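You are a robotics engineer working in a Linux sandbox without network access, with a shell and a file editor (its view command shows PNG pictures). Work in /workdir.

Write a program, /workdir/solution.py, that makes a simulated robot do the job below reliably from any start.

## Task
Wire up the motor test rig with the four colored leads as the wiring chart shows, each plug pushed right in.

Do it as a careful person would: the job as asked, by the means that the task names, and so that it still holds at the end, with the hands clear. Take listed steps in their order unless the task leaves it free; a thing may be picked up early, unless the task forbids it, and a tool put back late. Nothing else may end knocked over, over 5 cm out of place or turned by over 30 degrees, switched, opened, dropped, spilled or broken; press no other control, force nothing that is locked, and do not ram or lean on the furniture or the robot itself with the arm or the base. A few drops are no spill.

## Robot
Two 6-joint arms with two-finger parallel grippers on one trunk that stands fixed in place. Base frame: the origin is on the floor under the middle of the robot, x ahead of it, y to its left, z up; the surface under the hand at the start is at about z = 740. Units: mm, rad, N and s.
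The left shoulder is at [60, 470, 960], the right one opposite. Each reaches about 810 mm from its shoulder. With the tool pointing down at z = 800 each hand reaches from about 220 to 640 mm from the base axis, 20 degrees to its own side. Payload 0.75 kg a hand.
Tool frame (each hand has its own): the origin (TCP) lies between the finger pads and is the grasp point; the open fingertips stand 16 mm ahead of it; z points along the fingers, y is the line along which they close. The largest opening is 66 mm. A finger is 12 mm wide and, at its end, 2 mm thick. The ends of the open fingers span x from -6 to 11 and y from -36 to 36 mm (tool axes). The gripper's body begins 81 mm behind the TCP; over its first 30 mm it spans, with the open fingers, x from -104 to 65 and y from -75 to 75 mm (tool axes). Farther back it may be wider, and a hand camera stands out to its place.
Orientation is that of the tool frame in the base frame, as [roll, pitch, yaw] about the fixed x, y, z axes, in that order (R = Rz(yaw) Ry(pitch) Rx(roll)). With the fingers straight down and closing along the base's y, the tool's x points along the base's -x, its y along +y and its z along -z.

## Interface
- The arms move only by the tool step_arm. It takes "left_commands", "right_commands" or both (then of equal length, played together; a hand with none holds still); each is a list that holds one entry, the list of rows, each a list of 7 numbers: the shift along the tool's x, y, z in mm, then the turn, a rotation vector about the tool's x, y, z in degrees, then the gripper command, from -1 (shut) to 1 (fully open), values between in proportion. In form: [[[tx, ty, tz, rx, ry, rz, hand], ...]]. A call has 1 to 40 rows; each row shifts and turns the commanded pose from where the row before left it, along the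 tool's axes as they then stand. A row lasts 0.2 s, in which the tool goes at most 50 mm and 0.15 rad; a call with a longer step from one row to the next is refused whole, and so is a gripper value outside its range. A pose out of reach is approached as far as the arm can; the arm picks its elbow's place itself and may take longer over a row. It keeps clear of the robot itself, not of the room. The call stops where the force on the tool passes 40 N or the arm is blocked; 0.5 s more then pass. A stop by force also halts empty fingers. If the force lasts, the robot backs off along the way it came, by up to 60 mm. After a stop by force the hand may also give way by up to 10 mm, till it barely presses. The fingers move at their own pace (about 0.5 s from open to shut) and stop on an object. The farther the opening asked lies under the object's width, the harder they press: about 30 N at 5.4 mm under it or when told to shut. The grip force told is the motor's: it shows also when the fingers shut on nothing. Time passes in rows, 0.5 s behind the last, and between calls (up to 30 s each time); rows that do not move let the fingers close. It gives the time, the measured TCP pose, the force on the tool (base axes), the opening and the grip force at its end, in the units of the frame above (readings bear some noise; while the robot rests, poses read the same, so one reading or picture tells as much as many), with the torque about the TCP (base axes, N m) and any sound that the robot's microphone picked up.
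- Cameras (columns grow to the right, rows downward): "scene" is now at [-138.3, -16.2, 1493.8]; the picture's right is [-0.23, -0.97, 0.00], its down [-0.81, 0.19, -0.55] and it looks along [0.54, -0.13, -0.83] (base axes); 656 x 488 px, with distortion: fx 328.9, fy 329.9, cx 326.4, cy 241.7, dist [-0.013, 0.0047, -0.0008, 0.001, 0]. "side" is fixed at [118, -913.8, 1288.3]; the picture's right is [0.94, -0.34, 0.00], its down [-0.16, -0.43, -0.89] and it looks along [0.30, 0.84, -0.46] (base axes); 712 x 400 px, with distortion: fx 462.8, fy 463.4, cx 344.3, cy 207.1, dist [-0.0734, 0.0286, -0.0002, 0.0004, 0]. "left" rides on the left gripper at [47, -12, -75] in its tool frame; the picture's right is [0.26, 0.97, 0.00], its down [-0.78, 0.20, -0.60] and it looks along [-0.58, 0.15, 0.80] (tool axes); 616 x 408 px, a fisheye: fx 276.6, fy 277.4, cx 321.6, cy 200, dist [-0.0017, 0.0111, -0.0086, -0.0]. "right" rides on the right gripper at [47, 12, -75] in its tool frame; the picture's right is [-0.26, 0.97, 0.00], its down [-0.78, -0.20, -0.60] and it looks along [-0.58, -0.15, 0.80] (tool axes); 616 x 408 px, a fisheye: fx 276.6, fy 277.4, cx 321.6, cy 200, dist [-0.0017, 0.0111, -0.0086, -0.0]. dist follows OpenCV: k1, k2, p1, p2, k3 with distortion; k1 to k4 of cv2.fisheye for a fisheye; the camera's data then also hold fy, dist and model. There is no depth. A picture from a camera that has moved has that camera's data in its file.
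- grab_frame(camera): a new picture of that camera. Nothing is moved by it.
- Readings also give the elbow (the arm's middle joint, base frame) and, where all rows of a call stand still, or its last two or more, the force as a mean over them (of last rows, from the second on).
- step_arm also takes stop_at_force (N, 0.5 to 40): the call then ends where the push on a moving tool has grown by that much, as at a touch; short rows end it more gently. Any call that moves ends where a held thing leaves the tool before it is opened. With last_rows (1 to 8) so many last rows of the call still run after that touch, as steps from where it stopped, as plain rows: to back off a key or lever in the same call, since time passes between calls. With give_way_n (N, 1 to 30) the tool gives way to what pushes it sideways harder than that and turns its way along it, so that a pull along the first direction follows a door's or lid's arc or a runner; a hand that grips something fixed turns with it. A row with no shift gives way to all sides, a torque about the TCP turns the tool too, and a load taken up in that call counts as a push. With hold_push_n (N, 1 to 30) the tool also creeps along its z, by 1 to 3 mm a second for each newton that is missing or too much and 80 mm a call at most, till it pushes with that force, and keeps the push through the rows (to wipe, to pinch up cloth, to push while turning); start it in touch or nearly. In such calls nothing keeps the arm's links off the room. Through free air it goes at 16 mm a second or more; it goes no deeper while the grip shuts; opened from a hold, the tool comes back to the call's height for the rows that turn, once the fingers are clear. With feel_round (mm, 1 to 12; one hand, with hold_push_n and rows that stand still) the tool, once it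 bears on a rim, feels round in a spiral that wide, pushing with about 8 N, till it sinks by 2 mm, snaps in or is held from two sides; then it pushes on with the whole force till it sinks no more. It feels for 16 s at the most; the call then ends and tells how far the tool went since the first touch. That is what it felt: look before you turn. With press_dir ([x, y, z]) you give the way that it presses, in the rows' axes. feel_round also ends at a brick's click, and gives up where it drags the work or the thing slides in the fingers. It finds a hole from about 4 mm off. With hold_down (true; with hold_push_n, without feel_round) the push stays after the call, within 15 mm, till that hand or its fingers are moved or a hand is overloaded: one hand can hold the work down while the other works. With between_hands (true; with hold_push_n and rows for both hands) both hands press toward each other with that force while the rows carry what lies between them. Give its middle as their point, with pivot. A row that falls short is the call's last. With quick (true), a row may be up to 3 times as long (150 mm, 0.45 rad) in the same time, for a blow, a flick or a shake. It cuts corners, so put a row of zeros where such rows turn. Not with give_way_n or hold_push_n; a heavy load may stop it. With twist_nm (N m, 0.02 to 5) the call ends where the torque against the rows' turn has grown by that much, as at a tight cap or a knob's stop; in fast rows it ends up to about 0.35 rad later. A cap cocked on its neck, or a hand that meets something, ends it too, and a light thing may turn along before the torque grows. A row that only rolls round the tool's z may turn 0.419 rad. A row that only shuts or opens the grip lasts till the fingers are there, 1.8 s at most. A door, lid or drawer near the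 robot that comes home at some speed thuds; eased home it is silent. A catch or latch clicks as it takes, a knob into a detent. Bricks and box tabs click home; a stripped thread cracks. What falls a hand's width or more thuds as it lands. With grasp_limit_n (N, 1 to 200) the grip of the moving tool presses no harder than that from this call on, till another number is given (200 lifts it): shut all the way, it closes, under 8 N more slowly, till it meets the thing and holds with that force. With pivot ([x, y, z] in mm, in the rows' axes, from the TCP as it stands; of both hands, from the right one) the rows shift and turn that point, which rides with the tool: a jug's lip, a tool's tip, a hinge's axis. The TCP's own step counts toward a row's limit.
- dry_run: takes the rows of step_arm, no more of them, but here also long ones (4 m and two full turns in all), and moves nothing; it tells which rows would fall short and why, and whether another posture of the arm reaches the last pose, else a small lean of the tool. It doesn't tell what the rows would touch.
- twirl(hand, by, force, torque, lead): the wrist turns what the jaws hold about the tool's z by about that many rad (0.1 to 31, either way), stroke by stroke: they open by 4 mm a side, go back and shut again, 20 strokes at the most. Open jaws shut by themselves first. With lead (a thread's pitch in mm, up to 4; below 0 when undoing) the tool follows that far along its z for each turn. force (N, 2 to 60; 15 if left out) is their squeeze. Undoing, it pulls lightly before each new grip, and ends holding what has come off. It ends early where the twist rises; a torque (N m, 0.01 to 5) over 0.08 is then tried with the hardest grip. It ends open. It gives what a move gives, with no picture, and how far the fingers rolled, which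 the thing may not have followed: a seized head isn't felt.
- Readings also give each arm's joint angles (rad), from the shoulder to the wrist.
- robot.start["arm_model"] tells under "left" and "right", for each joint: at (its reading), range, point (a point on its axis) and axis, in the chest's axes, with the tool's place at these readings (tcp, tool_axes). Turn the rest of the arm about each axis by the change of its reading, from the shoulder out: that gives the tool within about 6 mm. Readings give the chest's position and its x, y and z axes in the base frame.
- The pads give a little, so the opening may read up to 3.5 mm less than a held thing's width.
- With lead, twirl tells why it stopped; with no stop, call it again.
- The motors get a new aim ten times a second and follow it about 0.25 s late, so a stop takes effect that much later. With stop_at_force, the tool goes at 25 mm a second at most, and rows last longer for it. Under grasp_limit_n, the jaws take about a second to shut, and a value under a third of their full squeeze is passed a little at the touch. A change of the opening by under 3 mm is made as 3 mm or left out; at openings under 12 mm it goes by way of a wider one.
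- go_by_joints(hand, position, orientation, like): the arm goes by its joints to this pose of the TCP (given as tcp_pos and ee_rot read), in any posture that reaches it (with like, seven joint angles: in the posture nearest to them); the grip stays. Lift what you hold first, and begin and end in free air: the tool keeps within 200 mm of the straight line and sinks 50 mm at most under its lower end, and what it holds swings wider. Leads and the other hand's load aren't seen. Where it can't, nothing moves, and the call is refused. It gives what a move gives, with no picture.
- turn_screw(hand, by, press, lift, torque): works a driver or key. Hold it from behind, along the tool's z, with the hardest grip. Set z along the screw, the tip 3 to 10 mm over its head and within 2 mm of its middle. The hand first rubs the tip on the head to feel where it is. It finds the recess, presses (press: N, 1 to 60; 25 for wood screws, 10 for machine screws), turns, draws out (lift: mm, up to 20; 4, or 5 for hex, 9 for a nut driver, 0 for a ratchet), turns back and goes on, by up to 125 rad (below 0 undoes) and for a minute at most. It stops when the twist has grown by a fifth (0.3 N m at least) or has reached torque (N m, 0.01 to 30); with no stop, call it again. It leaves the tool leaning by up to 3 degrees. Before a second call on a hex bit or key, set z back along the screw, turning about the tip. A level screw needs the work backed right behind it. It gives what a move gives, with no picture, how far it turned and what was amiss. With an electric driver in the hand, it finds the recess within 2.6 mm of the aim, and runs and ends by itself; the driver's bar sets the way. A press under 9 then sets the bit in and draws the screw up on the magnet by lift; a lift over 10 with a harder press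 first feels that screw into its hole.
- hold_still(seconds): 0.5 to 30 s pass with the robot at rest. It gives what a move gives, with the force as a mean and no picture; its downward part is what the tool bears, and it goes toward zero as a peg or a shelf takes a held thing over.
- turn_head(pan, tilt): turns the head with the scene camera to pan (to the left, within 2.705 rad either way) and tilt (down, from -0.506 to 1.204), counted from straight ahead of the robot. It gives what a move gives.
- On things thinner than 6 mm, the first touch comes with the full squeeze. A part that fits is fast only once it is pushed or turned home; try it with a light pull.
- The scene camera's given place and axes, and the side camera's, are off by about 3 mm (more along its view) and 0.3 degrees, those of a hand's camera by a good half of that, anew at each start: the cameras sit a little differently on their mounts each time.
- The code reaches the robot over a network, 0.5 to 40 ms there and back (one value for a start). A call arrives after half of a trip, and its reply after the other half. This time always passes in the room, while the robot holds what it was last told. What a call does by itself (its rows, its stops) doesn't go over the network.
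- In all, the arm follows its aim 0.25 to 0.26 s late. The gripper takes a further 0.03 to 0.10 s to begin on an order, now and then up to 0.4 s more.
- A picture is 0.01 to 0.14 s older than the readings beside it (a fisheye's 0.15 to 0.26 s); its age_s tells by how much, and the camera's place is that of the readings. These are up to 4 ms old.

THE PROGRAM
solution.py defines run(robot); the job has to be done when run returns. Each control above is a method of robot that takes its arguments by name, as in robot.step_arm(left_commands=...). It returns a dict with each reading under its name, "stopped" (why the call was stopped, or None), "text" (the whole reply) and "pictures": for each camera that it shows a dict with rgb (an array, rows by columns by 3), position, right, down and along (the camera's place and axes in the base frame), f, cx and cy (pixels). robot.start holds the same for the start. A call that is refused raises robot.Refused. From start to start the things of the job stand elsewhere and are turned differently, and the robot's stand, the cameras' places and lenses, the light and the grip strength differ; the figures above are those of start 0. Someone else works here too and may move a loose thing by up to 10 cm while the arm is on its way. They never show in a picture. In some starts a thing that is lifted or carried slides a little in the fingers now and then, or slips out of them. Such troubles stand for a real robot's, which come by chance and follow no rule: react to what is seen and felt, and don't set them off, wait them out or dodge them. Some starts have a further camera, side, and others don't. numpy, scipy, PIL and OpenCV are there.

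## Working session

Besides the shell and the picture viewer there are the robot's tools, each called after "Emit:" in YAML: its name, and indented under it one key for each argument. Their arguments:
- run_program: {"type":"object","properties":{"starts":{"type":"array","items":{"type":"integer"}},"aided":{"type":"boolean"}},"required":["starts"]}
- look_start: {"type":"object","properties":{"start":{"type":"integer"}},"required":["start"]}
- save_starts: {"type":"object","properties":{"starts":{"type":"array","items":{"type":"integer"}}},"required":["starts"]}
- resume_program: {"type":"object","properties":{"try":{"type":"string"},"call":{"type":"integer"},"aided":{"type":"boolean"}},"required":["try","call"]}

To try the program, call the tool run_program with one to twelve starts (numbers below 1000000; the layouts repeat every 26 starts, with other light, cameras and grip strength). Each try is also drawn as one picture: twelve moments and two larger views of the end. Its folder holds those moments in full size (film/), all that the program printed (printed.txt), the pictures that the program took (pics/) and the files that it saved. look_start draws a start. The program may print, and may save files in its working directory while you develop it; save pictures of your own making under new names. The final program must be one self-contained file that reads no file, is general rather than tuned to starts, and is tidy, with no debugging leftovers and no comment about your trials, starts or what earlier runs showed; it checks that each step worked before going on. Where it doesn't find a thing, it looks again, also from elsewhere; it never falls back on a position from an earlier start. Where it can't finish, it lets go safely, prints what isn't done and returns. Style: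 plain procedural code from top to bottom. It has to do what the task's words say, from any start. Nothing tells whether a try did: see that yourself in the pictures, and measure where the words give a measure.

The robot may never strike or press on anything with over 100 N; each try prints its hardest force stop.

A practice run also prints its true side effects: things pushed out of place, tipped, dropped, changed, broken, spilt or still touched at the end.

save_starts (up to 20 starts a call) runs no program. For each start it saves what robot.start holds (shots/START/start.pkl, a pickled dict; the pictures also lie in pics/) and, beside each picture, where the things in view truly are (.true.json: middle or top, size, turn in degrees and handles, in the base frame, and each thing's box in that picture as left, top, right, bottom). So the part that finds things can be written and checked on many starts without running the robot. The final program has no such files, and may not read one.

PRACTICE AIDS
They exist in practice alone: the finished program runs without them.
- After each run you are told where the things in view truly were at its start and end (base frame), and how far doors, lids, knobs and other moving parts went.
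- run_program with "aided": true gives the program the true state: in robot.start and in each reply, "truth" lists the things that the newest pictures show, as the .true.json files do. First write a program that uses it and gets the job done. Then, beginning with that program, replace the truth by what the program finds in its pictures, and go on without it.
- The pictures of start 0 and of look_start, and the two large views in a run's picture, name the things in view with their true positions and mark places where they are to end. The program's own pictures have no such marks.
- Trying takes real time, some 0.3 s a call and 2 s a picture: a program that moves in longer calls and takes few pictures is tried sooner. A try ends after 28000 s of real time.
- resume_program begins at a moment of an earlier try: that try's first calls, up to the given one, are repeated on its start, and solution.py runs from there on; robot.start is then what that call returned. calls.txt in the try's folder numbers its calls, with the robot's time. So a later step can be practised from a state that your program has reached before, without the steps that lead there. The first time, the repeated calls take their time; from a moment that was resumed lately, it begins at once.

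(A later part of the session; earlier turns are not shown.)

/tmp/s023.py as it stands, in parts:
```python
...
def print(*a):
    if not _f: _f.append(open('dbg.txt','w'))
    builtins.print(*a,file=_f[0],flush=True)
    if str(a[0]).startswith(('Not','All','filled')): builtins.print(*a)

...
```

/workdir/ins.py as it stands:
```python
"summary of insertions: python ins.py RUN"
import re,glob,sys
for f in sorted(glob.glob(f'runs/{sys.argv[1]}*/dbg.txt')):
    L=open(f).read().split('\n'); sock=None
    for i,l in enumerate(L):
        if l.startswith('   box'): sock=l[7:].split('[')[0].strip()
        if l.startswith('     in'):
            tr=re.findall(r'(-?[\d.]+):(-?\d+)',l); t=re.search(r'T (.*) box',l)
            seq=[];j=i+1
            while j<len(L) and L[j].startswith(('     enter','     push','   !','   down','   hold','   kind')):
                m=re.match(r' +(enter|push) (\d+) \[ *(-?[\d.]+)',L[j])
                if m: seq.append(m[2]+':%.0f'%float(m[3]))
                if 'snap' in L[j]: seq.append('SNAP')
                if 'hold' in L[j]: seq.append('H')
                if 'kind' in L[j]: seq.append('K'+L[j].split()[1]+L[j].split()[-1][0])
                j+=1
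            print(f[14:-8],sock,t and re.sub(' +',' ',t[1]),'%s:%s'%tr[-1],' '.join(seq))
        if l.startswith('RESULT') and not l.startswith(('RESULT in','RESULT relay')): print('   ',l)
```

```bash
cd /workdir && python ins.py 035 | grep K | cut -c1-220
```

```text
0 OUT B [ 7. 0. -0.5] y0 p1 5.6:-6 K0r H 5:9 5:11 5:11 7:12 9:12 11:13 13:14 15:16 SNAP 15:19
0 M1 [ 4.9 0.5 -0.5] y0 p1 5.7:-5 K1r 5:6 7:8 7:11 7:13 7:14 9:14 11:15 13:16 SNAP 13:19
0 M2 [11.3 0.6 0.5] y0 p1 11.7:-5 K2r 5:12 7:13 9:14 11:16 11:17 11:17 13:20 13:24 13:26
0 OUT A [ 1.5 1.6 -0.5] y-2 p-1 2.6:-11 K1r 5:5 5:7 5:7 7:8 7:10 7:11 7:14 7:16 7:17 9:18 11:22 11:23 11:26
0 - [5.8 0.5 0. ] y2 p0 5.3:-5 K1l 5:6 7:9 7:11 7:12 9:13 11:13 13:14 15:16 SNAP 15:19
0 IN- [6.3 0.2 0.5] y0 p1 7.1:-5 K2r 5:8 7:12 7:13 7:14 7:15 9:16 9:18 9:19 11:20 11:22 11:24 11:25
1 IN+ [7.1 0.5 0. ] y0 p0 6.1:-8 K0l H 5:11 5:11 7:12 9:13 11:14 11:14 SNAP 13:17
1 + [1.8 1.5 0. ] y0 p0 2.6:-5 K1r 5:6 5:7 5:10 5:12 5:12 7:14 7:14 9:15 9:16 SNAP 11:19
1 OUT B [4.5 1.2 0.1] y0 p4 4.3:-6 K2r H 5:4 7:5 9:6 9:10 9:11 9:12 11:14 SNAP 11:17
1 M1 [ 6.6 1.4 -0.5] y0 p1 5.5:-6 K0r 5:7 5:8 5:10 5:10 7:11 7:12 9:12 11:12 13:14 13:16 SNAP 13:18
1 - [2.5 0.5 0. ] y1 p0 3.6:-5 K1l 5:6 5:8 5:11 5:13 5:14 7:14 9:15 11:16 11:16 SNAP 13:21
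1 IN- [6.4 0.4 0. ] y0 p0 4.4:-8 K2l H 5:10 5:10 7:12 7:12 9:13 SNAP 11:17
1 M2 [ 5.3 0.2 -0.5] y1 p1 5.9:-5 K0r 5:7 5:9 5:12 5:12 7:13 9:15 9:15 11:16 SNAP 13:19
1 OUT A [ 5.7 -0.3 -0. ] y-2 p-2 6.1:-5 K1r 5:7 7:11 7:13 7:13 9:15 9:18 9:20 9:24 9:26
12 IN+ [ 6. -1. -0.5] y0 p1 3.1:-8 K2l H 5:4 7:8 7:9 9:10 9:11 9:12 11:13 SNAP 13:18
12 + [5.3 0.8 0. ] y1 p2 3.4:-6 K0r 5:4 7:6 7:9 7:10 7:12 7:12 9:12 11:13 SNAP 13:17
12 OUT B [4.9 1. 0.4] y-2 p-3 8.6:-7 K1r H 5:10 7:13 7:14 9:15 9:15 11:16 13:17 13:18 15:18 SNAP 17:23
12 M1 [-15.4 27.2 0.6] y66 p3 3.5:-6 K2r 5:5 5:5 7:7 7:9 7:12 7:14 7:14 9:15 11:17 SNAP 11:19
12 - [6.3 0.3 0. ] y1 p2 3.1:-8 K0l 5:4 7:8 7:10 7:10 9:11 11:13 SNAP 11:16
12 IN- [ 2. 1. -0.6] y0 p-3 4.6:-8 K1r 5:6 5:6 7:8 7:9 7:12 7:14 7:15 9:15 11:16 13:17 13:18 13:20 13:20 15:24 15:26
12 M2 [11.2 0.1 0. ] y0 p0 12.1:-9 K1r 5:12 7:12 9:13 11:14 13:15 13:17 SNAP 13:20
12 OUT A [4. 0. 0.] y0 p2 3.5:-12 K2r 5:5 5:5 7:9 7:11 7:13 7:13 9:17 9:21 9:25
15 OUT B [ 5.3 -0.4 0. ] y1 p2 2.7:-7 K0r H 5:4 7:4 9:9 9:11 9:11 11:12 SNAP 13:17
15 M1 [ 7.2 0.5 -0.5] y1 p1 4.7:-7 K1r 5:7 5:9 5:10 5:11 7:12 9:12 11:13 SNAP 13:17
15 IN+ [ 5.8 -0.6 -0.5] y1 p1 6.8:-8 K2l H 5:12 5:13 5:13 7:14 7:15 SNAP 9:18
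15 + [5.8 0.6 0. ] y1 p2 3.5:-8 K0l 5:4 7:6 7:8 7:10 7:10 9:11 11:12 13:14 SNAP 13:16
15 - [12.8 0.2 0.5] y1 p1 11.0:-13 K1l 5:11 7:11 9:12 11:12 13:14 SNAP 13:17
15 IN- [ 5.8 -0.5 -0. ] y4 p-2 6.8:-11 K2l H 5:8 7:9 7:9 9:11 9:15 9:16 11:16 13:17 15:18 15:19 15:20 17:22 17:23 17:24
15 M2 [ 5.7 0.4 -0.5] y1 p1 2.9:-7 K0r 5:5 5:7 5:8 7:10 7:10 SNAP 9:14
15 OUT A [5.3 0.5 0. ] y-1 p0 5.1:-6 K1r 5:6 5:10 5:12 5:12 7:12 9:13 11:14 11:17 11:19 11:21 11:22 11:25
19 M1 [ 6.3 -0.1 -0.5] y0 p1 3.9:-6 K2r 5:6 5:8 5:9 7:10 9:11 11:12 11:14 SNAP 11:16
19 OUT B [4.9 1. 0.6] y2 p5 2.8:-7 K0r H 5:3 7:4 9:5 9:6
19 OUT B [3.9 1.5 0.6] y1 p5 2.9:-6 K1r 5:3 7:4 7:5 7:9 7:11 7:12 9:12 SNAP 11:16
19 IN+ [4.9 0. 0.1] y0 p4 3.7:-6 K2l H 5:5 7:9 7:12 7:13 7:14 SNAP 9:18
19 + [11.1 0.6 0. ] y1 p2 9.8:-12 K0l 5:10 7:11 9:11 11:12 13:15 SNAP 13:17
19 M2 [-8.8 25.4 0.5] y61 p-1 8.0:-5 K1r 5:8 7:8 9:9 11:11 11:15 11:17 11:18 13:19 SNAP 13:24
19 OUT A [ 5. -0.5 0. ] y1 p0 6.7:-6 K2l 5:7 7:9 7:10 7:12 7:13 7:14 7:15 7:17 7:18 7:20 7:22
21 + [ 4. -0.3 0. ] y0 p0 4.5:-5 K2l 5:6 5:6 7:7 7:8 9:13 9:15 9:16 9:17 SNAP 11:20
21 IN+ [ 5.6 -0.7 0. ] y-1 p2 5.6:-6 K0l H 5:7 7:11 7:13 7:14 7:14 9:14 SNAP 11:17
21 M1 [1.7 0.2 1.6] y-1 p3 3.2:-5 K1r 5:6 5:8 5:8 7:13 7:14 7:15 9:16 11:16 SNAP 13:20
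21 OUT B [-0.1 0.9 1.7] y0 p7 3.3:-9 K2r H 5:6 5:8 5:9 5:9 7:12 7:13 9:13 11:14 13:15 13:16 13:18 13:18 15:21 15:24 15:26
21 M2 [ 5.8 -0.6 0. ] y-1 p0 5.6:-5 K2r 5:6 7:10 7:11 7:11 9:11 11:12 13:12 15:14 15:16 15:21 15:28
21 OUT A [6.6 0.5 0.5] y0 p1 5.3:-5 K2r 5:6 7:8 7:8 9:9 11:12 11:15 11:18 11:19
21 - [ 5. -0.4 0. ] y1 p2 2.5:-5 K1l 5:4 5:7 5:9 5:10 7:10 9:11 11:12 SNAP 11:16
21 IN- [ 8.1 -0.6 0. ] y0 p2 8.8:-5 K2r 5:10 5:11 7:12 9:12 11:14 11:15 11:16 11:17 13:19 13:21 13:23 13:25
23 IN+ [ 5. -0.5 -0. ] y1 p-2 5.5:-6 K1l H 5:11 5:12 7:13 9:13 11:14 SNAP 13:17
23 + [ 6.9 -0.3 0. ] y1 p2 3.8:-6 K2l 5:5 5:7 5:8 5:10 5:10 7:12 7:12 9:15 SNAP 9:17
23 OUT B [5. 0. 0.] y0 p0 5.4:-5 K0r H 5:7 7:10 7:13 7:14 9:14 11:14 SNAP 13:19
23 M1 [ 5.2 -0.3 0. ] y0 p2 5.6:-7 K1r 5:6 7:8 7:12 7:13 7:13 9:14 11:15 SNAP 11:18
23 - [5.2 0.1 0. ] y1 p0 6.7:-5 K2l 5:9 5:11 5:13 5:13 7:14 9:14 11:16 11:18 11:19 SNAP 11:21
23 IN- [ 6. -0.5 0. ] y1 p0 5.2:-7 K0l 5:7 5:10 5:11 5:11 7:12 9:13 9:14 9:14 11:16 11:17 SNAP 11:20
23 OUT A [ 5.5 -1.1 -0. ] y-1 p-2 5.4:-20 K1l 5:9 5:12 5:12 7:13 7:14 9:14 11:15 11:16 11:18 11:21 SNAP 11:23
23 M2 [ 6.8 -0.9 0. ] y-1 p0 9.3:-7 K2r 5:12 5:14 5:14 7:14 9:14 11:15 13:16 15:19 15:24
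3 OUT B [ 3.7 0.6 -0.5] y0 p-1 5.2:-17 K2l H 5:12 5:13 7:14 7:14 9:16 SNAP 9:20
3 IN+ [ 1.2 0.6 -1. ] y0 p-2 2.7:-7 K0l H 5:6 5:8 5:9 5:12 5:13 5:13 7:14 9:14 11:15 13:15 SNAP 15:20
3 + [ 6.3 0.7 -0.5] y1 p1 5.1:-10 K1l 5:9 5:10 5:12 5:12 7:12 9:13 SNAP 11:17
3 - [3. 0.7 0.5] y2 p1 2.8:-9 K2l 5:4 7:8 7:11 7:12 7:12 9:12 11:13 13:15 13:16 13:18 13:20 13:25
3 M2 [ 5.3 -0.1 -0.5] y0 p-1 6.4:-5 K2r 5:7 7:8 9:10 9:10 11:11 13:12 15:14 15:21 15:26
4 M1 [0.6 0.4 0. ] y-1 p0 2.6:-6 K2r 5:5 5:6 5:10 5:11 7:11 9:12 11:13 13:14 13:16 13:17 15:21 15:26
4 OUT B [ 7.4 0. -0.5] y0 p1 6.9:-7 K1r H 5:12 5:12 7:13 9:14 9:14 11:16 11:16 13:18 SNAP 13:22
4 + [ 5.6 -0.4 0.5] y0 p1 3.7:-6 K2l 5:7 5:9 5:9 7:10 7:11 9:12 9:13 11:15 11:17 11:19 11:21 11:23 11:25
4 IN+ [ 4.6 -0.1 -0.5] y2 p1 3.9:-6 K1l H 5:4 7:9 7:11 7:12 9:12 11:13 SNAP 13:17
4 IN- [ 5.3 -0.3 0.1] y0 p4 2.8:-5 K2r 5:3 7:8 7:10 7:11 9:13 9:14 9:16 9:18 9:20 9:22 9:23 9:25
4 M2 [5.5 0.2 0. ] y-1 p0 5.6:-6 K1r 5:5 7:5 9:9 9:12 9:13 9:13 11:14 13:15 13:15 SNAP 15:20
6 OUT B [ 5.1 0.1 -0.4] y1 p5 3.3:-7 K2r H 5:4 7:8 7:11 7:12 9:12 11:13 13:15 13:16 13:18 13:19 13:20 SNAP 13:24
6 M2 [5.7 0.6 0. ] y0 p0 4.8:-12 K0r 5:7 5:10 5:10 7:11 9:12 9:12 11:13 13:15 13:16 13:17 15:20
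6 M1 [6.4 0.4 0. ] y0 p2 7.2:-6 K2r 5:9 5:12 5:12 7:13 9:14 9:15 9:16 11:17 13:20 13:24 13:26
6 - [ 6.2 -0.6 0.5] y1 p1 4.9:-7 K1l 5:6 5:9 5:10 5:11 7:12 9:12 11:13 SNAP 13:17
7 OUT B [5. 0.8 0. ] y0 p2 4.0:-6 K2r H 5:5 7:9 7:11 7:12 9:12 SNAP 11:16
7 M1 [ 4.8 -0.1 -0.5] y1 p1 2.9:-6 K0r 5:4 7:7 7:10 7:10 9:11 11:12 13:14 SNAP 13:16
7 + [ 6.1 -0.5 0. ] y0 p2 2.9:-7 K1l 5:6 5:8 5:9 5:10 7:10 9:11 SNAP 11:15
7 IN+ [6.1 0.3 0. ] y0 p0 4.4:-6 K2l H 5:9 5:10 5:11 7:12 9:13 SNAP 11:17
7 M2 [ 4.8 -0.8 0. ] y0 p2 3.5:-6 K0r 5:5 5:6 7:10 7:12 7:12 9:12 11:13 SNAP 13:17
7 OUT A [4.9 0.7 0.6] y1 p3 3.8:-6 K1r 5:4 7:7 7:10 7:12 7:13 9:14 11:17 11:22 11:25
7 IN- [ 2.4 -0.8 -0.5] y0 p-1 5.4:-14 K1r 5:6 7:8 7:11 7:14 7:14 9:15 11:16 13:19 13:22 13:25
7 - [ 4.8 -0.5 -0. ] y0 p-2 4.8:-7 K1l 5:6 5:6 7:10 7:11 7:12 9:13 11:14 SNAP 13:18
9 OUT B [ 4.7 -0.8 -0.5] y0 p1 4.0:-8 K0r H 5:6 7:10 7:11 9:11 11:12 13:13 13:14 SNAP 15:18
9 M1 [ 5. -0.1 0. ] y0 p2 4.5:-6 K1r 5:6 5:9 5:11 5:12 7:12 9:13 11:13 SNAP 13:18
9 IN+ [ 6.1 -0. -0.5] y1 p-1 5.3:-6 K2l H 5:11 5:11 7:12 9:14 9:14 11:15 SNAP 13:20
9 + [12.7 -0.5 0.5] y0 p1 10.9:-7 K0l 5:11 7:12 9:12 SNAP 11:15
9 M2 [ 5.7 -0.3 0. ] y0 p2 4.7:-5 K1r 5:5 7:9 7:12 7:12 9:13 11:14 SNAP 13:18
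9 OUT A [5.3 0.7 0. ] y-1 p2 4.1:-6 K2r H 5:5 7:6 9:6
9 OUT A [5.3 0.3 0.6] y0 p3 3.7:-5 K0r H 5:4 7:4 9:5
9 OUT A [5.3 0.2 0. ] y-2 p0 4.5:-6 K1r 5:6 5:11 5:12 5:12 7:13 9:13 SNAP 11:18
9 - [ 7.3 -0.3 0. ] y1 p2 4.7:-11 K2l 5:7 5:9 5:10 5:10 7:12 7:12 SNAP 9:15
9 IN- [ 3.4 0.2 -0.5] y0 p-1 3.8:-5 K1l H 5:7 7:8 9:10 9:12 9:14 9:15 11:15 13:16 SNAP 15:20
```

```bash
cd /workdir && cat > slide.py <<'EOF'
"per push episode: box slide, true depth trace: python slide.py RUN"
import re,glob,sys,numpy as np
for f in sorted(glob.glob(f'runs/{sys.argv[1]}*/dbg.txt')):
    L=open(f).read().split('\n'); sock=None; i=0
    while i<len(L):
        l=L[i]
        if l.startswith('   box'): sock=l[7:].split('[')[0].strip()
        if l.startswith('   kind'):
            k=l.split(); j=i+1; rows=[]; H=''; snap=''
            while j<len(L) and L[j].startswith(('     push','   !','   down','   hold','   path')):
                m=re.match(r' +push (\d+) \[(.*?)\] \[(.*?)\] T \[(.*?)\] y(-?\d+) p(-?\d+) box\[(.*?)\](-?\d+)',L[j])
                if m: rows.append((int(m[1]),np.array(m[3].split(),float),np.array(m[4].split(),float),int(m[5]),int(m[6]),np.array(m[7].split(),float),int(m[8])))
                if 'hold' in L[j]: H='H'
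                if 'snap' in L[j]: snap='SNAP'
                j+=1
            if rows:
                print(f[14:-8].rjust(2),sock.ljust(5),'K'+k[1]+k[-1][0],H.ljust(1),snap.ljust(4),'slide %2.0f %+3d'%(np.linalg.norm(rows[-1][5]-rows[0][5]),rows[-1][6]-rows[0][6]),' '.join('%d:%.0f/%.0f'%(r[0],r[2][0],-r[1][0]) for r in rows[-7:]), 'F',rows[-1][1][1:],'y%d p%d'%rows[-1][3:5])
        i+=1
EOF
python slide.py 035 | grep -v -E "IN|OUT" | sort -k3,3 | cut -c1-170
```

```text
 3 -     K0l        slide  8  -3 7:13/10 9:13/10 11:12/12 13:14/15 15:13/15 15:13/15 15:14/16 F [ 3.5 -3.7] y2 p-1
 4 +     K0l   SNAP slide  0  +0 5:14/9 7:14/10 9:14/12 11:14/12 13:16/10 13:19/14 F [ 0.2 -7.6] y0 p-1
 9 +     K0l   SNAP slide  0  +0 5:13/7 7:14/8 9:14/12 11:17/9 F [-0.1 -3.5] y0 p0
 9 -     K0l        slide  7  -3 9:18/11 11:18/12 13:18/13 15:17/15 17:18/17 17:18/15 17:18/12 F [ 2.9 -3.3] y2 p-1
12 -     K0l   SNAP slide  1  +0 5:7/7 7:11/3 7:11/8 7:12/10 9:13/14 11:14/13 11:17/13 F [4.9 3.6] y0 p1
15 +     K0l   SNAP slide  0  +0 7:11/3 7:12/9 7:13/4 9:13/10 11:14/13 13:17/8 13:18/11 F [ 0.1 -5.8] y0 p-1
19 +     K0l   SNAP slide  1  +0 5:11/6 7:12/8 9:12/9 11:13/10 13:16/8 13:17/8 F [-0.7 -6.5] y0 p0
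12 +     K0r   SNAP slide  1  +1 7:10/8 7:12/10 7:13/11 7:13/13 9:13/17 11:14/11 13:18/12 F [-2.7 -1.2] y1 p0
 0 -     K1l   SNAP slide  4  -2 7:12/7 7:12/11 9:12/14 11:13/14 13:14/18 15:13/21 15:17/17 F [ 3.7 -1.6] y2 p-1
 1 -     K1l   SNAP slide  0  +0 5:12/7 5:12/7 7:12/10 9:14/10 11:14/14 11:14/14 13:18/11 F [ 1.6 -2.4] y0 p-1
 3 +     K1l   SNAP slide  0  +0 5:10/5 5:12/9 5:12/11 5:13/8 7:13/16 9:14/14 11:17/5 F [ 0.7 -3.1] y0 p0
 3 -     K1l   SNAP slide  1  -1 5:13/7 7:13/11 9:13/10 11:14/14 13:14/17 15:16/13 15:18/16 F [4.3 0.1] y1 p-1
 6 -     K1l   SNAP slide  0  +0 5:11/10 5:12/9 5:13/13 7:13/17 9:14/16 11:14/20 13:18/14 F [-0.3 -1.4] y0 p-1
 7 +     K1l   SNAP slide  0  +0 5:9/2 5:11/7 5:12/6 5:13/11 7:13/11 9:14/11 11:18/8 F [ 0.8 -2.5] y-2 p1
 7 -     K1l   SNAP slide  0  +0 5:7/10 7:10/6 7:12/10 7:13/11 9:13/14 11:14/16 13:18/11 F [ 1.5 -3.3] y0 p0
15 -     K1l   SNAP slide  0  +0 5:13/16 7:13/9 9:14/14 11:15/13 13:16/12 13:19/15 F [1.8 0.4] y0 p-1
21 -     K1l   SNAP slide  0  +0 5:9/5 5:11/7 5:11/7 7:12/10 9:14/12 11:14/15 11:18/13 F [6.5 1.1] y0 p0
 1 +     K1r   SNAP slide  1  +1 5:10/-1 5:12/2 7:13/0 7:13/-2 9:14/7 9:14/5 11:16/3 F [13.4 -7.1] y1 p-1
 3 -     K2l        slide 11  -1 9:11/8 11:12/8 13:12/11 13:12/12 13:12/13 13:12/10 13:12/7 F [-1.1 -6.1] y1 p-3
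 4 +     K2l        slide 13  +4 9:14/7 11:13/8 11:14/10 11:14/8 11:14/7 11:14/9 11:14/8 F [-2.  -5.3] y-2 p-2
 9 -     K2l   SNAP slide  0  +0 5:9/1 5:11/4 5:12/5 5:12/5 7:13/5 7:14/7 9:17/6 F [ 0.3 -5.6] y0 p-3
21 +     K2l   SNAP slide  1  +0 7:6/6 7:7/8 9:11/5 9:12/7 9:13/8 9:14/10 11:17/6 F [-5.6 -2.1] y0 p-1
23 +     K2l   SNAP slide  1  +1 5:11/3 5:12/1 5:13/6 7:14/5 7:14/8 9:16/4 9:18/4 F [-1.9 -8.3] y-1 p-2
23 -     K2l   SNAP slide  2  +0 5:12/3 7:12/5 9:13/10 11:13/10 11:15/10 11:15/10 11:17/9 F [ 0.6 -6.7] y0 p-2
 0 M2    K0r   SNAP slide  0  +0 5:13/14 7:13/14 9:14/17 11:14/17 13:16/15 13:18/11 F [ 0.2 -3.8] y0 p-1
 1 M1    K0r   SNAP slide  1  -1 7:13/6 7:13/5 9:14/4 11:14/10 13:13/14 13:16/5 13:18/8 F [ 2.  -7.4] y1 p-1
 1 M2    K0r   SNAP slide  1  +1 5:11/6 5:12/7 7:13/12 9:13/11 9:13/15 11:14/16 13:17/8 F [-1.7 -3. ] y0 p1
 4 M1    K0r   SNAP slide  2  -1 5:12/10 7:13/11 7:13/12 9:14/12 9:15/13 11:17/8 F [-1.3 -5.9] y0 p0
 6 M1    K0r   SNAP slide  0  +0 5:12/9 7:13/10 9:13/12 11:17/11 F [-1.8  1.5] y0 p0
 6 M2    K0r        slide  6  +5 9:13/8 9:12/9 11:14/11 13:14/13 13:14/14 13:15/15 15:14/16 F [-4.1 -0.7] y-3 p0
 7 M1    K0r   SNAP slide  0  +0 7:10/3 7:12/4 7:12/5 9:13/8 11:13/11 13:16/9 13:18/11 F [ 0.6 -4.1] y1 p0
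 7 M2    K0r   SNAP slide  0  +0 5:6/7 7:11/5 7:12/9 7:13/10 9:13/13 11:14/15 13:18/14 F [-5.3 -0.3] y1 p1
15 M2    K0r   SNAP slide  1  +1 5:9/4 5:11/5 5:11/10 7:13/10 7:13/12 9:17/11 F [-2.7  0.2] y1 p0
21 M2    K0r        slide  8  +5 9:14/9 11:12/13 11:14/14 11:13/14 11:14/14 13:14/17 13:14/17 F [-6.2 -2.9] y-2 p0
23 M2    K0r   SNAP slide  0  +0 5:12/11 7:13/15 9:14/16 11:14/18 13:18/14 F [-4.   0.2] y1 p-1
 0 M1    K1r   SNAP slide  0  +0 7:10/7 7:11/10 7:12/13 9:13/14 11:13/15 13:15/15 13:18/13 F [-0.5 -0.5] y0 p0
 4 M2    K1r   SNAP slide  2  +1 9:11/2 9:12/5 9:13/6 11:13/6 13:14/10 13:14/9 15:16/5 F [ 5.3 -7.9] y0 p-1
 6 M2    K1r   SNAP slide  1  +0 5:14/6 7:14/9 9:14/12 11:16/8 11:18/10 F [ 1.5 -4.6] y0 p-1
 9 M1    K1r   SNAP slide  0  +0 5:9/-0 5:11/2 5:12/2 7:12/3 9:13/6 11:14/8 13:18/5 F [ 8.9 -4.9] y2 p-2
 9 M2    K1r   SNAP slide  0  +1 5:6/3 7:10/-2 7:12/3 7:13/5 9:14/6 11:14/10 13:18/6 F [ 6.2 -5.8] y0 p0
12 M2    K1r   SNAP slide  3  +1 5:11/4 7:11/4 9:12/5 11:12/3 13:13/10 13:14/8 13:18/2 F [  1.7 -12.1] y0 p-1
15 M1    K1r   SNAP slide  1  +0 5:11/2 5:12/4 5:13/7 7:13/10 9:14/11 11:14/15 13:17/6 F [  2.6 -10.6] y1 p0
19 M2    K1r   SNAP slide  4  +3 9:-23/4 11:-23/8 11:-15/2 11:-10/10 11:4/11 13:-4/14 13:16/4 F [ 4.6 -8.9] y-22 p0
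21 M1    K1r   SNAP slide  1  +0 5:6/1 7:12/-2 7:13/2 7:13/1 9:14/7 11:13/8 13:16/6 F [ 9.3 -6.9] y1 p-1
21 M2    K1r   SNAP slide  4  +2 5:13/8 7:13/9 9:14/8 11:14/14 13:16/10 13:17/6 F [ 3.2 -6.5] y-1 p-2
23 M1    K1r   SNAP slide  0  +0 7:8/-4 7:11/1 7:12/6 7:12/7 9:13/12 11:14/9 11:17/1 F [ 8.4 -7.7] y1 p-1
 0 M2    K2r        slide 11  +4 9:13/7 11:14/7 11:14/10 11:14/10 13:14/8 13:14/11 13:13/10 F [-0.2 -6.7] y-2 p-3
 3 M2    K2r        slide 14  +3 9:9/7 9:9/7 11:9/13 13:9/14 15:10/12 15:10/11 15:10/8 F [-4.2 -9.4] y-2 p-3
 4 M1    K2r        slide 11  -3 9:10/14 11:9/12 13:10/13 13:11/11 13:10/13 15:11/11 15:11/10 F [ 1.3 -7.9] y2 p-3
 6 M1    K2r        slide 13  -3 9:11/8 9:12/9 9:13/10 11:11/9 13:12/9 13:12/12 13:12/9 F [ 1.3 -7.1] y3 p-2
12 M1    K2r   SNAP slide  0  +1 7:-17/5 7:-20/2 7:-13/8 7:-17/10 9:-20/12 11:-15/8 11:-14/13 F [ 0.3 -0.5] y93 p-1
19 M1    K2r   SNAP slide  1  -1 5:11/3 5:11/5 7:12/10 9:13/11 11:14/12 11:16/10 11:18/8 F [-1.8 -8.5] y2 p-1
21 M2    K2r        slide 14  +3 9:11/9 11:11/13 13:11/14 15:12/15 15:12/16 15:11/12 15:11/12 F [-2.  -4.4] y-2 p-2
23 M2    K2r        slide  8  +3 5:11/8 7:11/11 9:11/15 11:12/14 13:12/17 15:12/19 15:12/12 F [-0.  -2.5] y-2 p-2
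```

```bash
cd /workdir && python slide.py 035 | grep -E "IN|OUT" | grep -v " H " | cut -c1-170; echo; python slide.py 035 | grep " H " | cut -c1-170
```

```text
 0 OUT A K1r        slide  9  +3 7:10/5 7:12/8 7:12/11 9:13/12 11:14/11 11:12/14 11:12/12 F [-2.9 -4.1] y-3 p-1
 0 OUT A K2r        slide 10  +3 5:13/8 7:13/10 9:14/13 9:13/12 9:13/12 9:14/13 9:14/12 F [-4.2 -1. ] y-1 p-1
 0 OUT A K0r   SNAP slide  5  +3 7:13/12 9:14/13 11:14/15 13:14/16 15:14/16 15:15/16 15:18/13 F [-2.4 -2.9] y-1 p0
 0 IN-   K2r        slide 11  -4 9:12/10 9:12/10 9:10/12 11:11/8 11:11/12 11:12/9 11:11/8 F [ 2.2 -3.7] y2 p-3
 0 IN-   K0r   SNAP slide  1  -1 5:12/15 7:13/17 9:13/18 11:14/19 13:17/14 F [-1.5 -3.6] y2 p1
 1 OUT A K1r        slide 10  +2 7:12/3 7:13/5 9:13/5 9:13/4 9:14/6 9:14/4 9:13/6 F [ 3.8 -3.4] y-2 p0
 1 OUT A K2r        slide  8  +3 5:13/5 7:14/8 9:13/12 9:13/11 9:14/10 9:14/8 F [-1.  -3.4] y-2 p-1
12 IN-   K1r        slide 10  -1 11:12/18 13:13/14 13:14/17 13:12/17 13:14/21 15:14/16 15:14/19 F [-3.6  2.5] y2 p0
12 IN-   K2r        slide  1  +0 5:13/4 7:14/6 9:13/8 F [-0.4 -6.2] y0 p-1
12 IN-   K0r        slide 14  +0 9:12/12 11:13/12 13:14/14 15:14/18 15:14/14 15:14/14 15:16/10 F [-0.9 -4.7] y0 p0
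12 OUT A K2r        slide 13  +3 7:10/5 7:12/7 7:12/13 7:12/13 9:11/8 9:11/12 9:11/10 F [-2.6 -0.6] y-2 p-2
12 OUT A K0r   SNAP slide  4  +2 7:12/13 9:13/17 11:13/17 13:14/18 13:13/19 13:15/15 13:17/13 F [-2.5 -0.9] y-1 p-1
12 IN-   K1r   SNAP slide  0  +0 5:18/3 F [ 1.9 -9.4] y-1 p1
15 OUT A K1r        slide  9  +3 9:14/5 11:14/7 11:14/7 11:13/10 11:14/4 11:14/11 11:14/3 F [14.4 -2.6] y-2 p0
19 OUT B K1r   SNAP slide  0  +0 7:5/2 7:6/6 7:10/2 7:12/5 7:13/6 9:14/7 11:18/5 F [ 5.4 -5. ] y1 p0
19 OUT A K2l        slide 13  +6 7:6/2 7:6/3 7:5/3 7:4/4 7:4/3 7:5/1 7:4/1 F [-5.3  5.4] y-5 p-12
21 OUT B K0r        slide  4  +3 5:12/16 5:12/16 7:13/17 9:13/16 11:14/15 11:13/19 11:14/18 F [-6.5  2.1] y-2 p0
21 OUT A K2r        slide 10  +4 7:9/3 7:8/10 9:8/8 11:8/14 11:9/14 11:8/11 11:10/9 F [-1.  -3.2] y-2 p-4
21 IN-   K2r        slide 11  -3 11:10/10 11:10/12 11:10/9 13:10/10 13:10/13 13:11/8 13:10/14 F [-0.7 -7.4] y3 p-3
23 IN-   K0l   SNAP slide  2  -1 7:13/12 9:14/14 9:14/15 9:14/18 11:14/18 11:16/14 11:18/14 F [ 5.6 -0.3] y1 p-1
23 OUT A K1l   SNAP slide  4  +1 7:14/15 9:14/18 11:13/19 11:14/16 11:14/18 11:16/13 11:18/16 F [ 7.8 -4.7] y-2 p0
 4 IN-   K2r        slide 13  -4 9:13/8 9:12/9 9:12/6 9:12/7 9:12/8 9:12/9 9:12/8 F [ 1.3 -4. ] y2 p-1
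 4 IN-   K0r   SNAP slide  1  -1 5:12/13 7:12/15 9:13/17 11:14/17 11:17/13 F [-5.8 -1.9] y1 p0
 7 OUT A K1r        slide 11  +4 7:11/-2 7:13/6 7:14/7 9:14/7 11:13/9 11:14/8 11:14/12 F [-4.4 -5.4] y-2 p0
 7 OUT A K2r        slide 10  +1 5:14/9 7:14/10 9:14/11 9:13/8 9:13/10 9:13/9 F [-4.6 -6.7] y-1 p-1
 7 OUT A K0r   SNAP slide  1  +0 5:13/11 7:13/15 9:13/18 11:14/17 13:17/15 F [-5.6  0.2] y1 p0
 7 IN-   K1r        slide 10  +0 7:11/10 7:13/11 9:13/14 11:13/16 13:14/15 13:15/20 13:14/17 F [-5.7 -1.3] y1 p0
 7 IN-   K2r        slide  7  -2 7:13/5 9:14/5 9:13/7 11:13/8 11:13/7 11:13/6 11:14/6 F [ 5.2 -5.2] y2 p0
 7 IN-   K0r        slide  7  +0 13:13/17 15:12/21 17:13/21 17:13/20 17:13/21 17:13/22 17:13/22 F [-3.5  2.8] y2 p0
 7 IN-   K1r        slide  9  +2 7:11/7 9:11/10 11:12/10 13:12/15 13:13/15 15:14/19 15:14/14 F [ 0.1 -0. ] y1 p0
 7 IN-   K2r        slide  8  -1 7:13/5 9:14/8 11:13/7 13:14/10 13:14/12 13:14/8 13:14/5 F [ 6.5 -5.7] y2 p0
 7 IN-   K0r   SNAP slide  1  +0 5:12/10 7:12/10 9:12/15 11:12/16 13:14/20 15:15/15 15:17/17 F [-1.4  1.1] y1 p0
 9 OUT A K1r   SNAP slide  0  +0 5:7/3 5:11/-1 5:12/0 5:12/7 7:13/3 9:13/13 11:18/7 F [ 9.6 -6.6] y-1 p-1

 0 OUT B K0r H SNAP slide  1  +1 5:12/8 7:13/9 9:13/14 11:14/14 13:14/16 15:16/13 15:18/12 F [-1.  -2.4] y0 p-1
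 1 IN+   K0l H SNAP slide  0  +0 5:11/7 5:12/8 7:12/12 9:13/12 11:14/16 11:14/18 13:17/14 F [ 3.3 -2.2] y-1 p0
 1 OUT B K2r H SNAP slide  0  +0 7:4/5 9:6/6 9:10/5 9:11/8 9:12/6 11:14/9 11:17/7 F [-0.9 -4.8] y1 p0
 1 IN-   K2l H SNAP slide  0  +0 5:11/-0 5:11/2 7:12/2 7:13/4 9:13/4 11:17/1 F [-11.6   0.9] y1 p0
12 IN+   K2l H SNAP slide  0  +0 7:11/-2 7:11/7 9:12/6 9:13/5 9:14/7 11:14/13 13:19/10 F [-3.6  1.2] y0 p-3
12 OUT B K1r H SNAP slide  0  +0 9:10/10 9:11/9 11:11/10 13:12/14 13:13/16 15:13/15 17:18/12 F [ 2.1 -5.1] y0 p-3
15 OUT B K0r H SNAP slide  0  +0 5:5/6 7:6/9 9:11/7 9:12/12 9:13/13 11:13/16 13:19/13 F [-6.  -2.5] y2 p-2
15 IN+   K2l H SNAP slide  0  +0 5:11/6 5:12/6 5:12/4 7:13/5 7:13/5 9:16/5 F [-3.7 -0.7] y0 p-3
15 IN-   K2l H      slide  2  -1 13:12/8 15:12/14 15:12/15 15:12/13 17:12/13 17:13/16 17:13/13 F [-3.7 -1.2] y2 p-2
15 OUT A K2r H SNAP slide  0  +0 5:13/8 7:13/8 9:14/11 11:14/13 13:17/12 F [-9.3 -8.5] y1 p-2
19 OUT B K0r H      slide  0  +0 5:4/7 7:5/6 9:6/11 9:7/11 F [-3.2 -0.2] y2 p5
19 IN+   K2l H SNAP slide  0  +0 5:5/4 7:10/-0 7:13/6 7:13/9 7:14/10 9:18/5 F [-1.4 -1.1] y0 p-1
21 IN+   K0l H SNAP slide  0  +0 5:7/12 7:11/9 7:13/13 7:14/15 7:14/14 9:14/17 11:17/16 F [7.8 0.9] y-1 p0
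21 OUT B K2r H      slide  6  +3 13:11/14 13:11/14 13:11/12 13:11/16 15:13/10 15:12/14 15:12/11 F [ 0.  -5.4] y-1 p-3
21 OUT B K1r H SNAP slide  0  +0 5:14/11 5:14/13 7:14/9 9:14/13 11:18/-2 F [ 5.8 -6.4] y0 p0
21 OUT A K0r H SNAP slide  4  +2 9:12/17 11:14/18 13:13/18 15:14/14 15:13/17 15:16/14 15:17/17 F [-2.6  0.8] y-1 p-1
23 IN+   K1l H SNAP slide  0  +0 5:11/7 5:12/10 7:12/10 9:13/14 11:13/18 13:17/9 F [ 0.6 -5.5] y-1 p-1
23 OUT B K0r H SNAP slide  0  +0 5:6/11 7:10/8 7:12/9 7:12/15 9:13/16 11:14/18 13:18/15 F [-6.1  0.2] y1 p-1
 3 OUT B K2l H SNAP slide  0  +0 5:10/-2 5:11/-0 7:12/6 7:12/1 9:13/8 9:17/4 F [-4.7  3.4] y0 p-2
 3 IN+   K0l H SNAP slide  1  -1 5:12/12 5:12/10 7:12/10 9:12/14 11:13/18 13:14/16 15:16/12 F [-0.5 -1.8] y-1 p0
 4 OUT B K1r H SNAP slide  2  +1 7:12/3 9:13/7 9:14/8 11:13/9 11:14/11 13:14/9 13:18/7 F [  2.4 -10. ] y0 p-1
 4 IN+   K1l H SNAP slide  0  +0 5:5/10 7:10/8 7:12/12 7:12/15 9:13/14 11:14/19 13:18/18 F [8.3 1.1] y1 p-2
 6 OUT B K2r H SNAP slide  4  +3 11:13/14 13:13/13 13:14/16 13:14/13 13:14/14 13:13/16 13:17/11 F [-1.6 -4. ] y-1 p-1
 7 OUT B K2r H SNAP slide  0  +0 5:6/4 7:10/2 7:12/6 7:13/8 9:13/11 11:16/9 F [-0.5 -4.8] y1 p0
 7 IN+   K2l H SNAP slide  0  +0 5:11/-1 5:11/1 5:12/1 7:13/3 9:14/3 11:18/3 F [-8.1  2.4] y0 p-2
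 9 OUT B K0r H SNAP slide  0  +0 7:10/7 7:11/11 9:12/11 11:12/14 13:13/16 13:14/16 15:18/15 F [-3.  -2.1] y1 p-2
 9 IN+   K2l H SNAP slide  0  +0 5:11/2 5:11/3 7:12/6 9:13/7 9:14/9 11:14/9 13:19/9 F [-1.4 -5.6] y0 p-3
 9 OUT A K2r H      slide  0  +0 5:6/7 7:6/9 9:6/12 F [-11.6  -4.5] y-1 p-7
 9 OUT A K0r H      slide  0  +0 5:5/7 7:5/10 9:6/12 F [-5.9  0.8] y1 p6
 9 IN-   K1l H SNAP slide  0  +0 9:9/10 9:11/9 9:12/14 9:13/10 11:13/10 13:14/17 15:18/15 F [ 2.9 -2.6] y-1 p-1
```

```bash
cd /workdir && cat plan_test.py; cat h_backup.py; ls /tmp/h.py
```

```text
import sys,time; sys.path.insert(0,'/tmp')
from h import *
import builtins
W={'red':[SOCKETS[1],SOCKETS[2]],'black':[SOCKETS[0],SOCKETS[3]],'yellow':[SOCKETS[4],SOCKETS[7]],'blue':[SOCKETS[5],SOCKETS[6]]}
def go(s):
    st=pickle.load(open(f'shots/{s}/start.pkl','rb')); bot=SimpleNamespace(arms={h:make_arm(st,h) for h in HANDS}); rig=rig_of(s)
    rig.wiring=W; rig.holds={}; rig.mishaps=[]; rig.relayed=None; rig.failures=dict.fromkeys(TINT,0); c0=rig.boxes['controller'][0]
    places=np.stack(np.meshgrid(np.arange(170,640,2.),np.arange(-600,600,2.),[745.5],indexing='ij'),-1)[:,:,0]
    cl=(places[...,0]<222)|(abs(places[...,1]-c0[1])>380)
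    for n,(p,R) in rig.boxes.items():
        l=(places-p)@R; cl|=(l[...,0]>-4)&(abs(l[...,1])<BOXES[n]['half']+4)
    rig.map=SimpleNamespace(places=places,clutter=cl*1.,lane=max(272,c0[0]-215))
    loose={c:[SimpleNamespace(p=np.array(t['centre'],float),heading=np.radians(t['yaw']+90)) for t in cam0.truth(s) if t['name']==c+' plug'] for c in W}
    o=[]; t0=time.time()
    def drag(tail,to,L=LEAD):
        d=tail.p-to; d[2]=0; n=np.linalg.norm(d)
        if n>L: tail.p=np.r_[(to+d/n*L)[:2],745.5]; tail.heading=np.arctan2(d[1],d[0])
    for _ in range(14):
        loose={c:p for c,p in loose.items() if p}
        if not loose: break
        c=choose_lead(rig,loose); plugs=loose[c]; sockets=free_sockets(rig,c)
        way,far=max((np.linalg.norm(q.p-socket_pose(rig,k)[0]),k) for q in plugs for k in sockets); afar=len(sockets)==2 and way>LEAD+35
        m=plan_move(bot,rig,c,plugs,{k:ways_to_plug_in(bot,rig,k) for k in ([far] if afar else sockets)})
        if not m: o.append(c[:3]+':NONE'); rig.failures[c]+=1; continue
        rig.relayed=c if m.lay_at else None
        rest=[q for q in plugs if q is not m.plug]; cov='!' if covered(rig,m.plug.p)>.5 else ''
        if m.lay_at: path=[m.plug.p,m.lay_at.p]; loose[c]=rest+[m.lay_at]; o.append(f'{c[:3]}{cov}>{m.hand[0]}'+'b'*m.backward+'(%d,%d,%d)'%(*m.lay_at.p[:2],np.degrees(m.lay_at.heading)))
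        else:
            p,R=socket_pose(rig,m.socket); path=[m.plug.p]+([np.array([rig.map.lane,c0[1]+LEAD*np.sign(p[1]-c0[1]),800])] if afar else [])+[p-15*R[:,0]]
            h=''
            if m.socket[0]=='controller':
                hc,hold=best_hold(bot,rig,OTHER[m.hand],seat_pose(p,R,m.tilt,m.roll)); h='H%.0f'%hc if hold else 'U'
            o.append(f'{m.socket[1].replace("OUT ","")}{cov}:{m.hand[0]}{m.cost:.0f}{h}'); loose[c]=rest; rig.filled.append(m.socket)
        for a,b in zip(path,path[1:]):
            for x in np.linspace(a,b,30):
                for q in rest: drag(q,x)
    builtins.print(s,'%d'%c0[1],' '.join(o),'%.0fs'%(time.time()-t0),flush=True)
for s in map(int,sys.argv[1:]): go(s)
import sys; sys.path.insert(0,'/workdir')
from lv import *
import cam0
from scipy.spatial.distance import cdist
NAMES={'bench supply':'supply','speed controller':'controller','motor stand':'motor'}
def rig_of(s):
    boxes={}
    for t in cam0.truth(s):
        if t['name'] in NAMES:
            R=rot_z(np.radians(t['yaw']+90)); boxes[NAMES[t['name']]]=np.array([*t['centre'][:2],740.])-(59.5 if 'supply' in t['name'] else 65)*R[:,0],R
    if 'motor' not in boxes: boxes['motor']={7:(np.array([505,-250,740.]),rot_z(-.6)),16:(np.array([520,-200,740.]),rot_z(-.2))}[s]
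    return SimpleNamespace(boxes=boxes,filled=[])

BODY=np.vstack([HAND_POINTS,grid([-30,30],np.linspace(-75,75,7),[-110]),grid(np.linspace(-115,-40,4),[-22,22],[-140]),grid([-30,30],[-30,30],[-140,-170,-200,-230])])
def holders(bot,rig,hand):
    p0,R=rig.boxes['controller']; arm=bot.arms[hand]; out=[]; sg=HANDS[hand]
    for x,y,h,t,r in itertools.product((20,65,108),(82,),np.radians(range(-100,41,20)),(.2,.4,.6,.8,1.,1.2),(-1.2,-.8,-.4,0,.4,.8,1.2)):
        T=tool_axes(h*sg,t)@rot_z(r); p=p0+R@[x,y*sg,82]-T@[2.5,0,17]
        l=min(leeway(arm,p,T),leeway(arm,p+50*UP,T))
        if l<0: continue
        c=clearance(rig,p,T,BODY[BODY[:,2]<-35]); P=BODY@T.T+p
        if c<12 or ((P-p0)@R)[:,0].max()>170: continue
        out.append((P,l,c,(x,round(np.degrees(h*sg)),t,r)))
    return out
if __name__=='__main__':
  for s in range(26):
    st=pickle.load(open(f'shots/{s}/start.pkl','rb')); bot=SimpleNamespace(arms={h:make_arm(st,h) for h in HANDS}); rig=rig_of(s)
    o=[]; H={h:holders(bot,rig,h) for h in HANDS}
    for k in SOCKETS[2:6]:
        hand='left' if 'IN' in k[1] else 'right'; other='left' if hand=='right' else 'right'; p,R=socket_pose(rig,k); best=[]
        for t,r in itertools.product((.45,.62),(0,-.3*HANDS[hand],-.45*HANDS[hand])):
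            T=tool_axes(heading_of(R),t,r); home=p-18*R[:,0]-T@[2.5,0,16]; c=strain(bot.arms[hand],rig,[(home,T),(home-50*R[:,0],T),(p+R@OVER_SOCKET,T)])
            if c>3: continue
            O=BODY@T.T+home
            for P,l,cl,d in H[other]:
                g=cdist(P,O).min(); best.append((min(g/100,.4+l*2,.3+cl/50)-.1*abs(r),round(g),round(cl),t,r,d))
        b=max(best,default=None); o.append('%3d %2d %.2f %5.2f %-20s'%(b[1:]) if b else '-')
    print('%2d'%s,'|'.join(o))
/tmp/h.py
```

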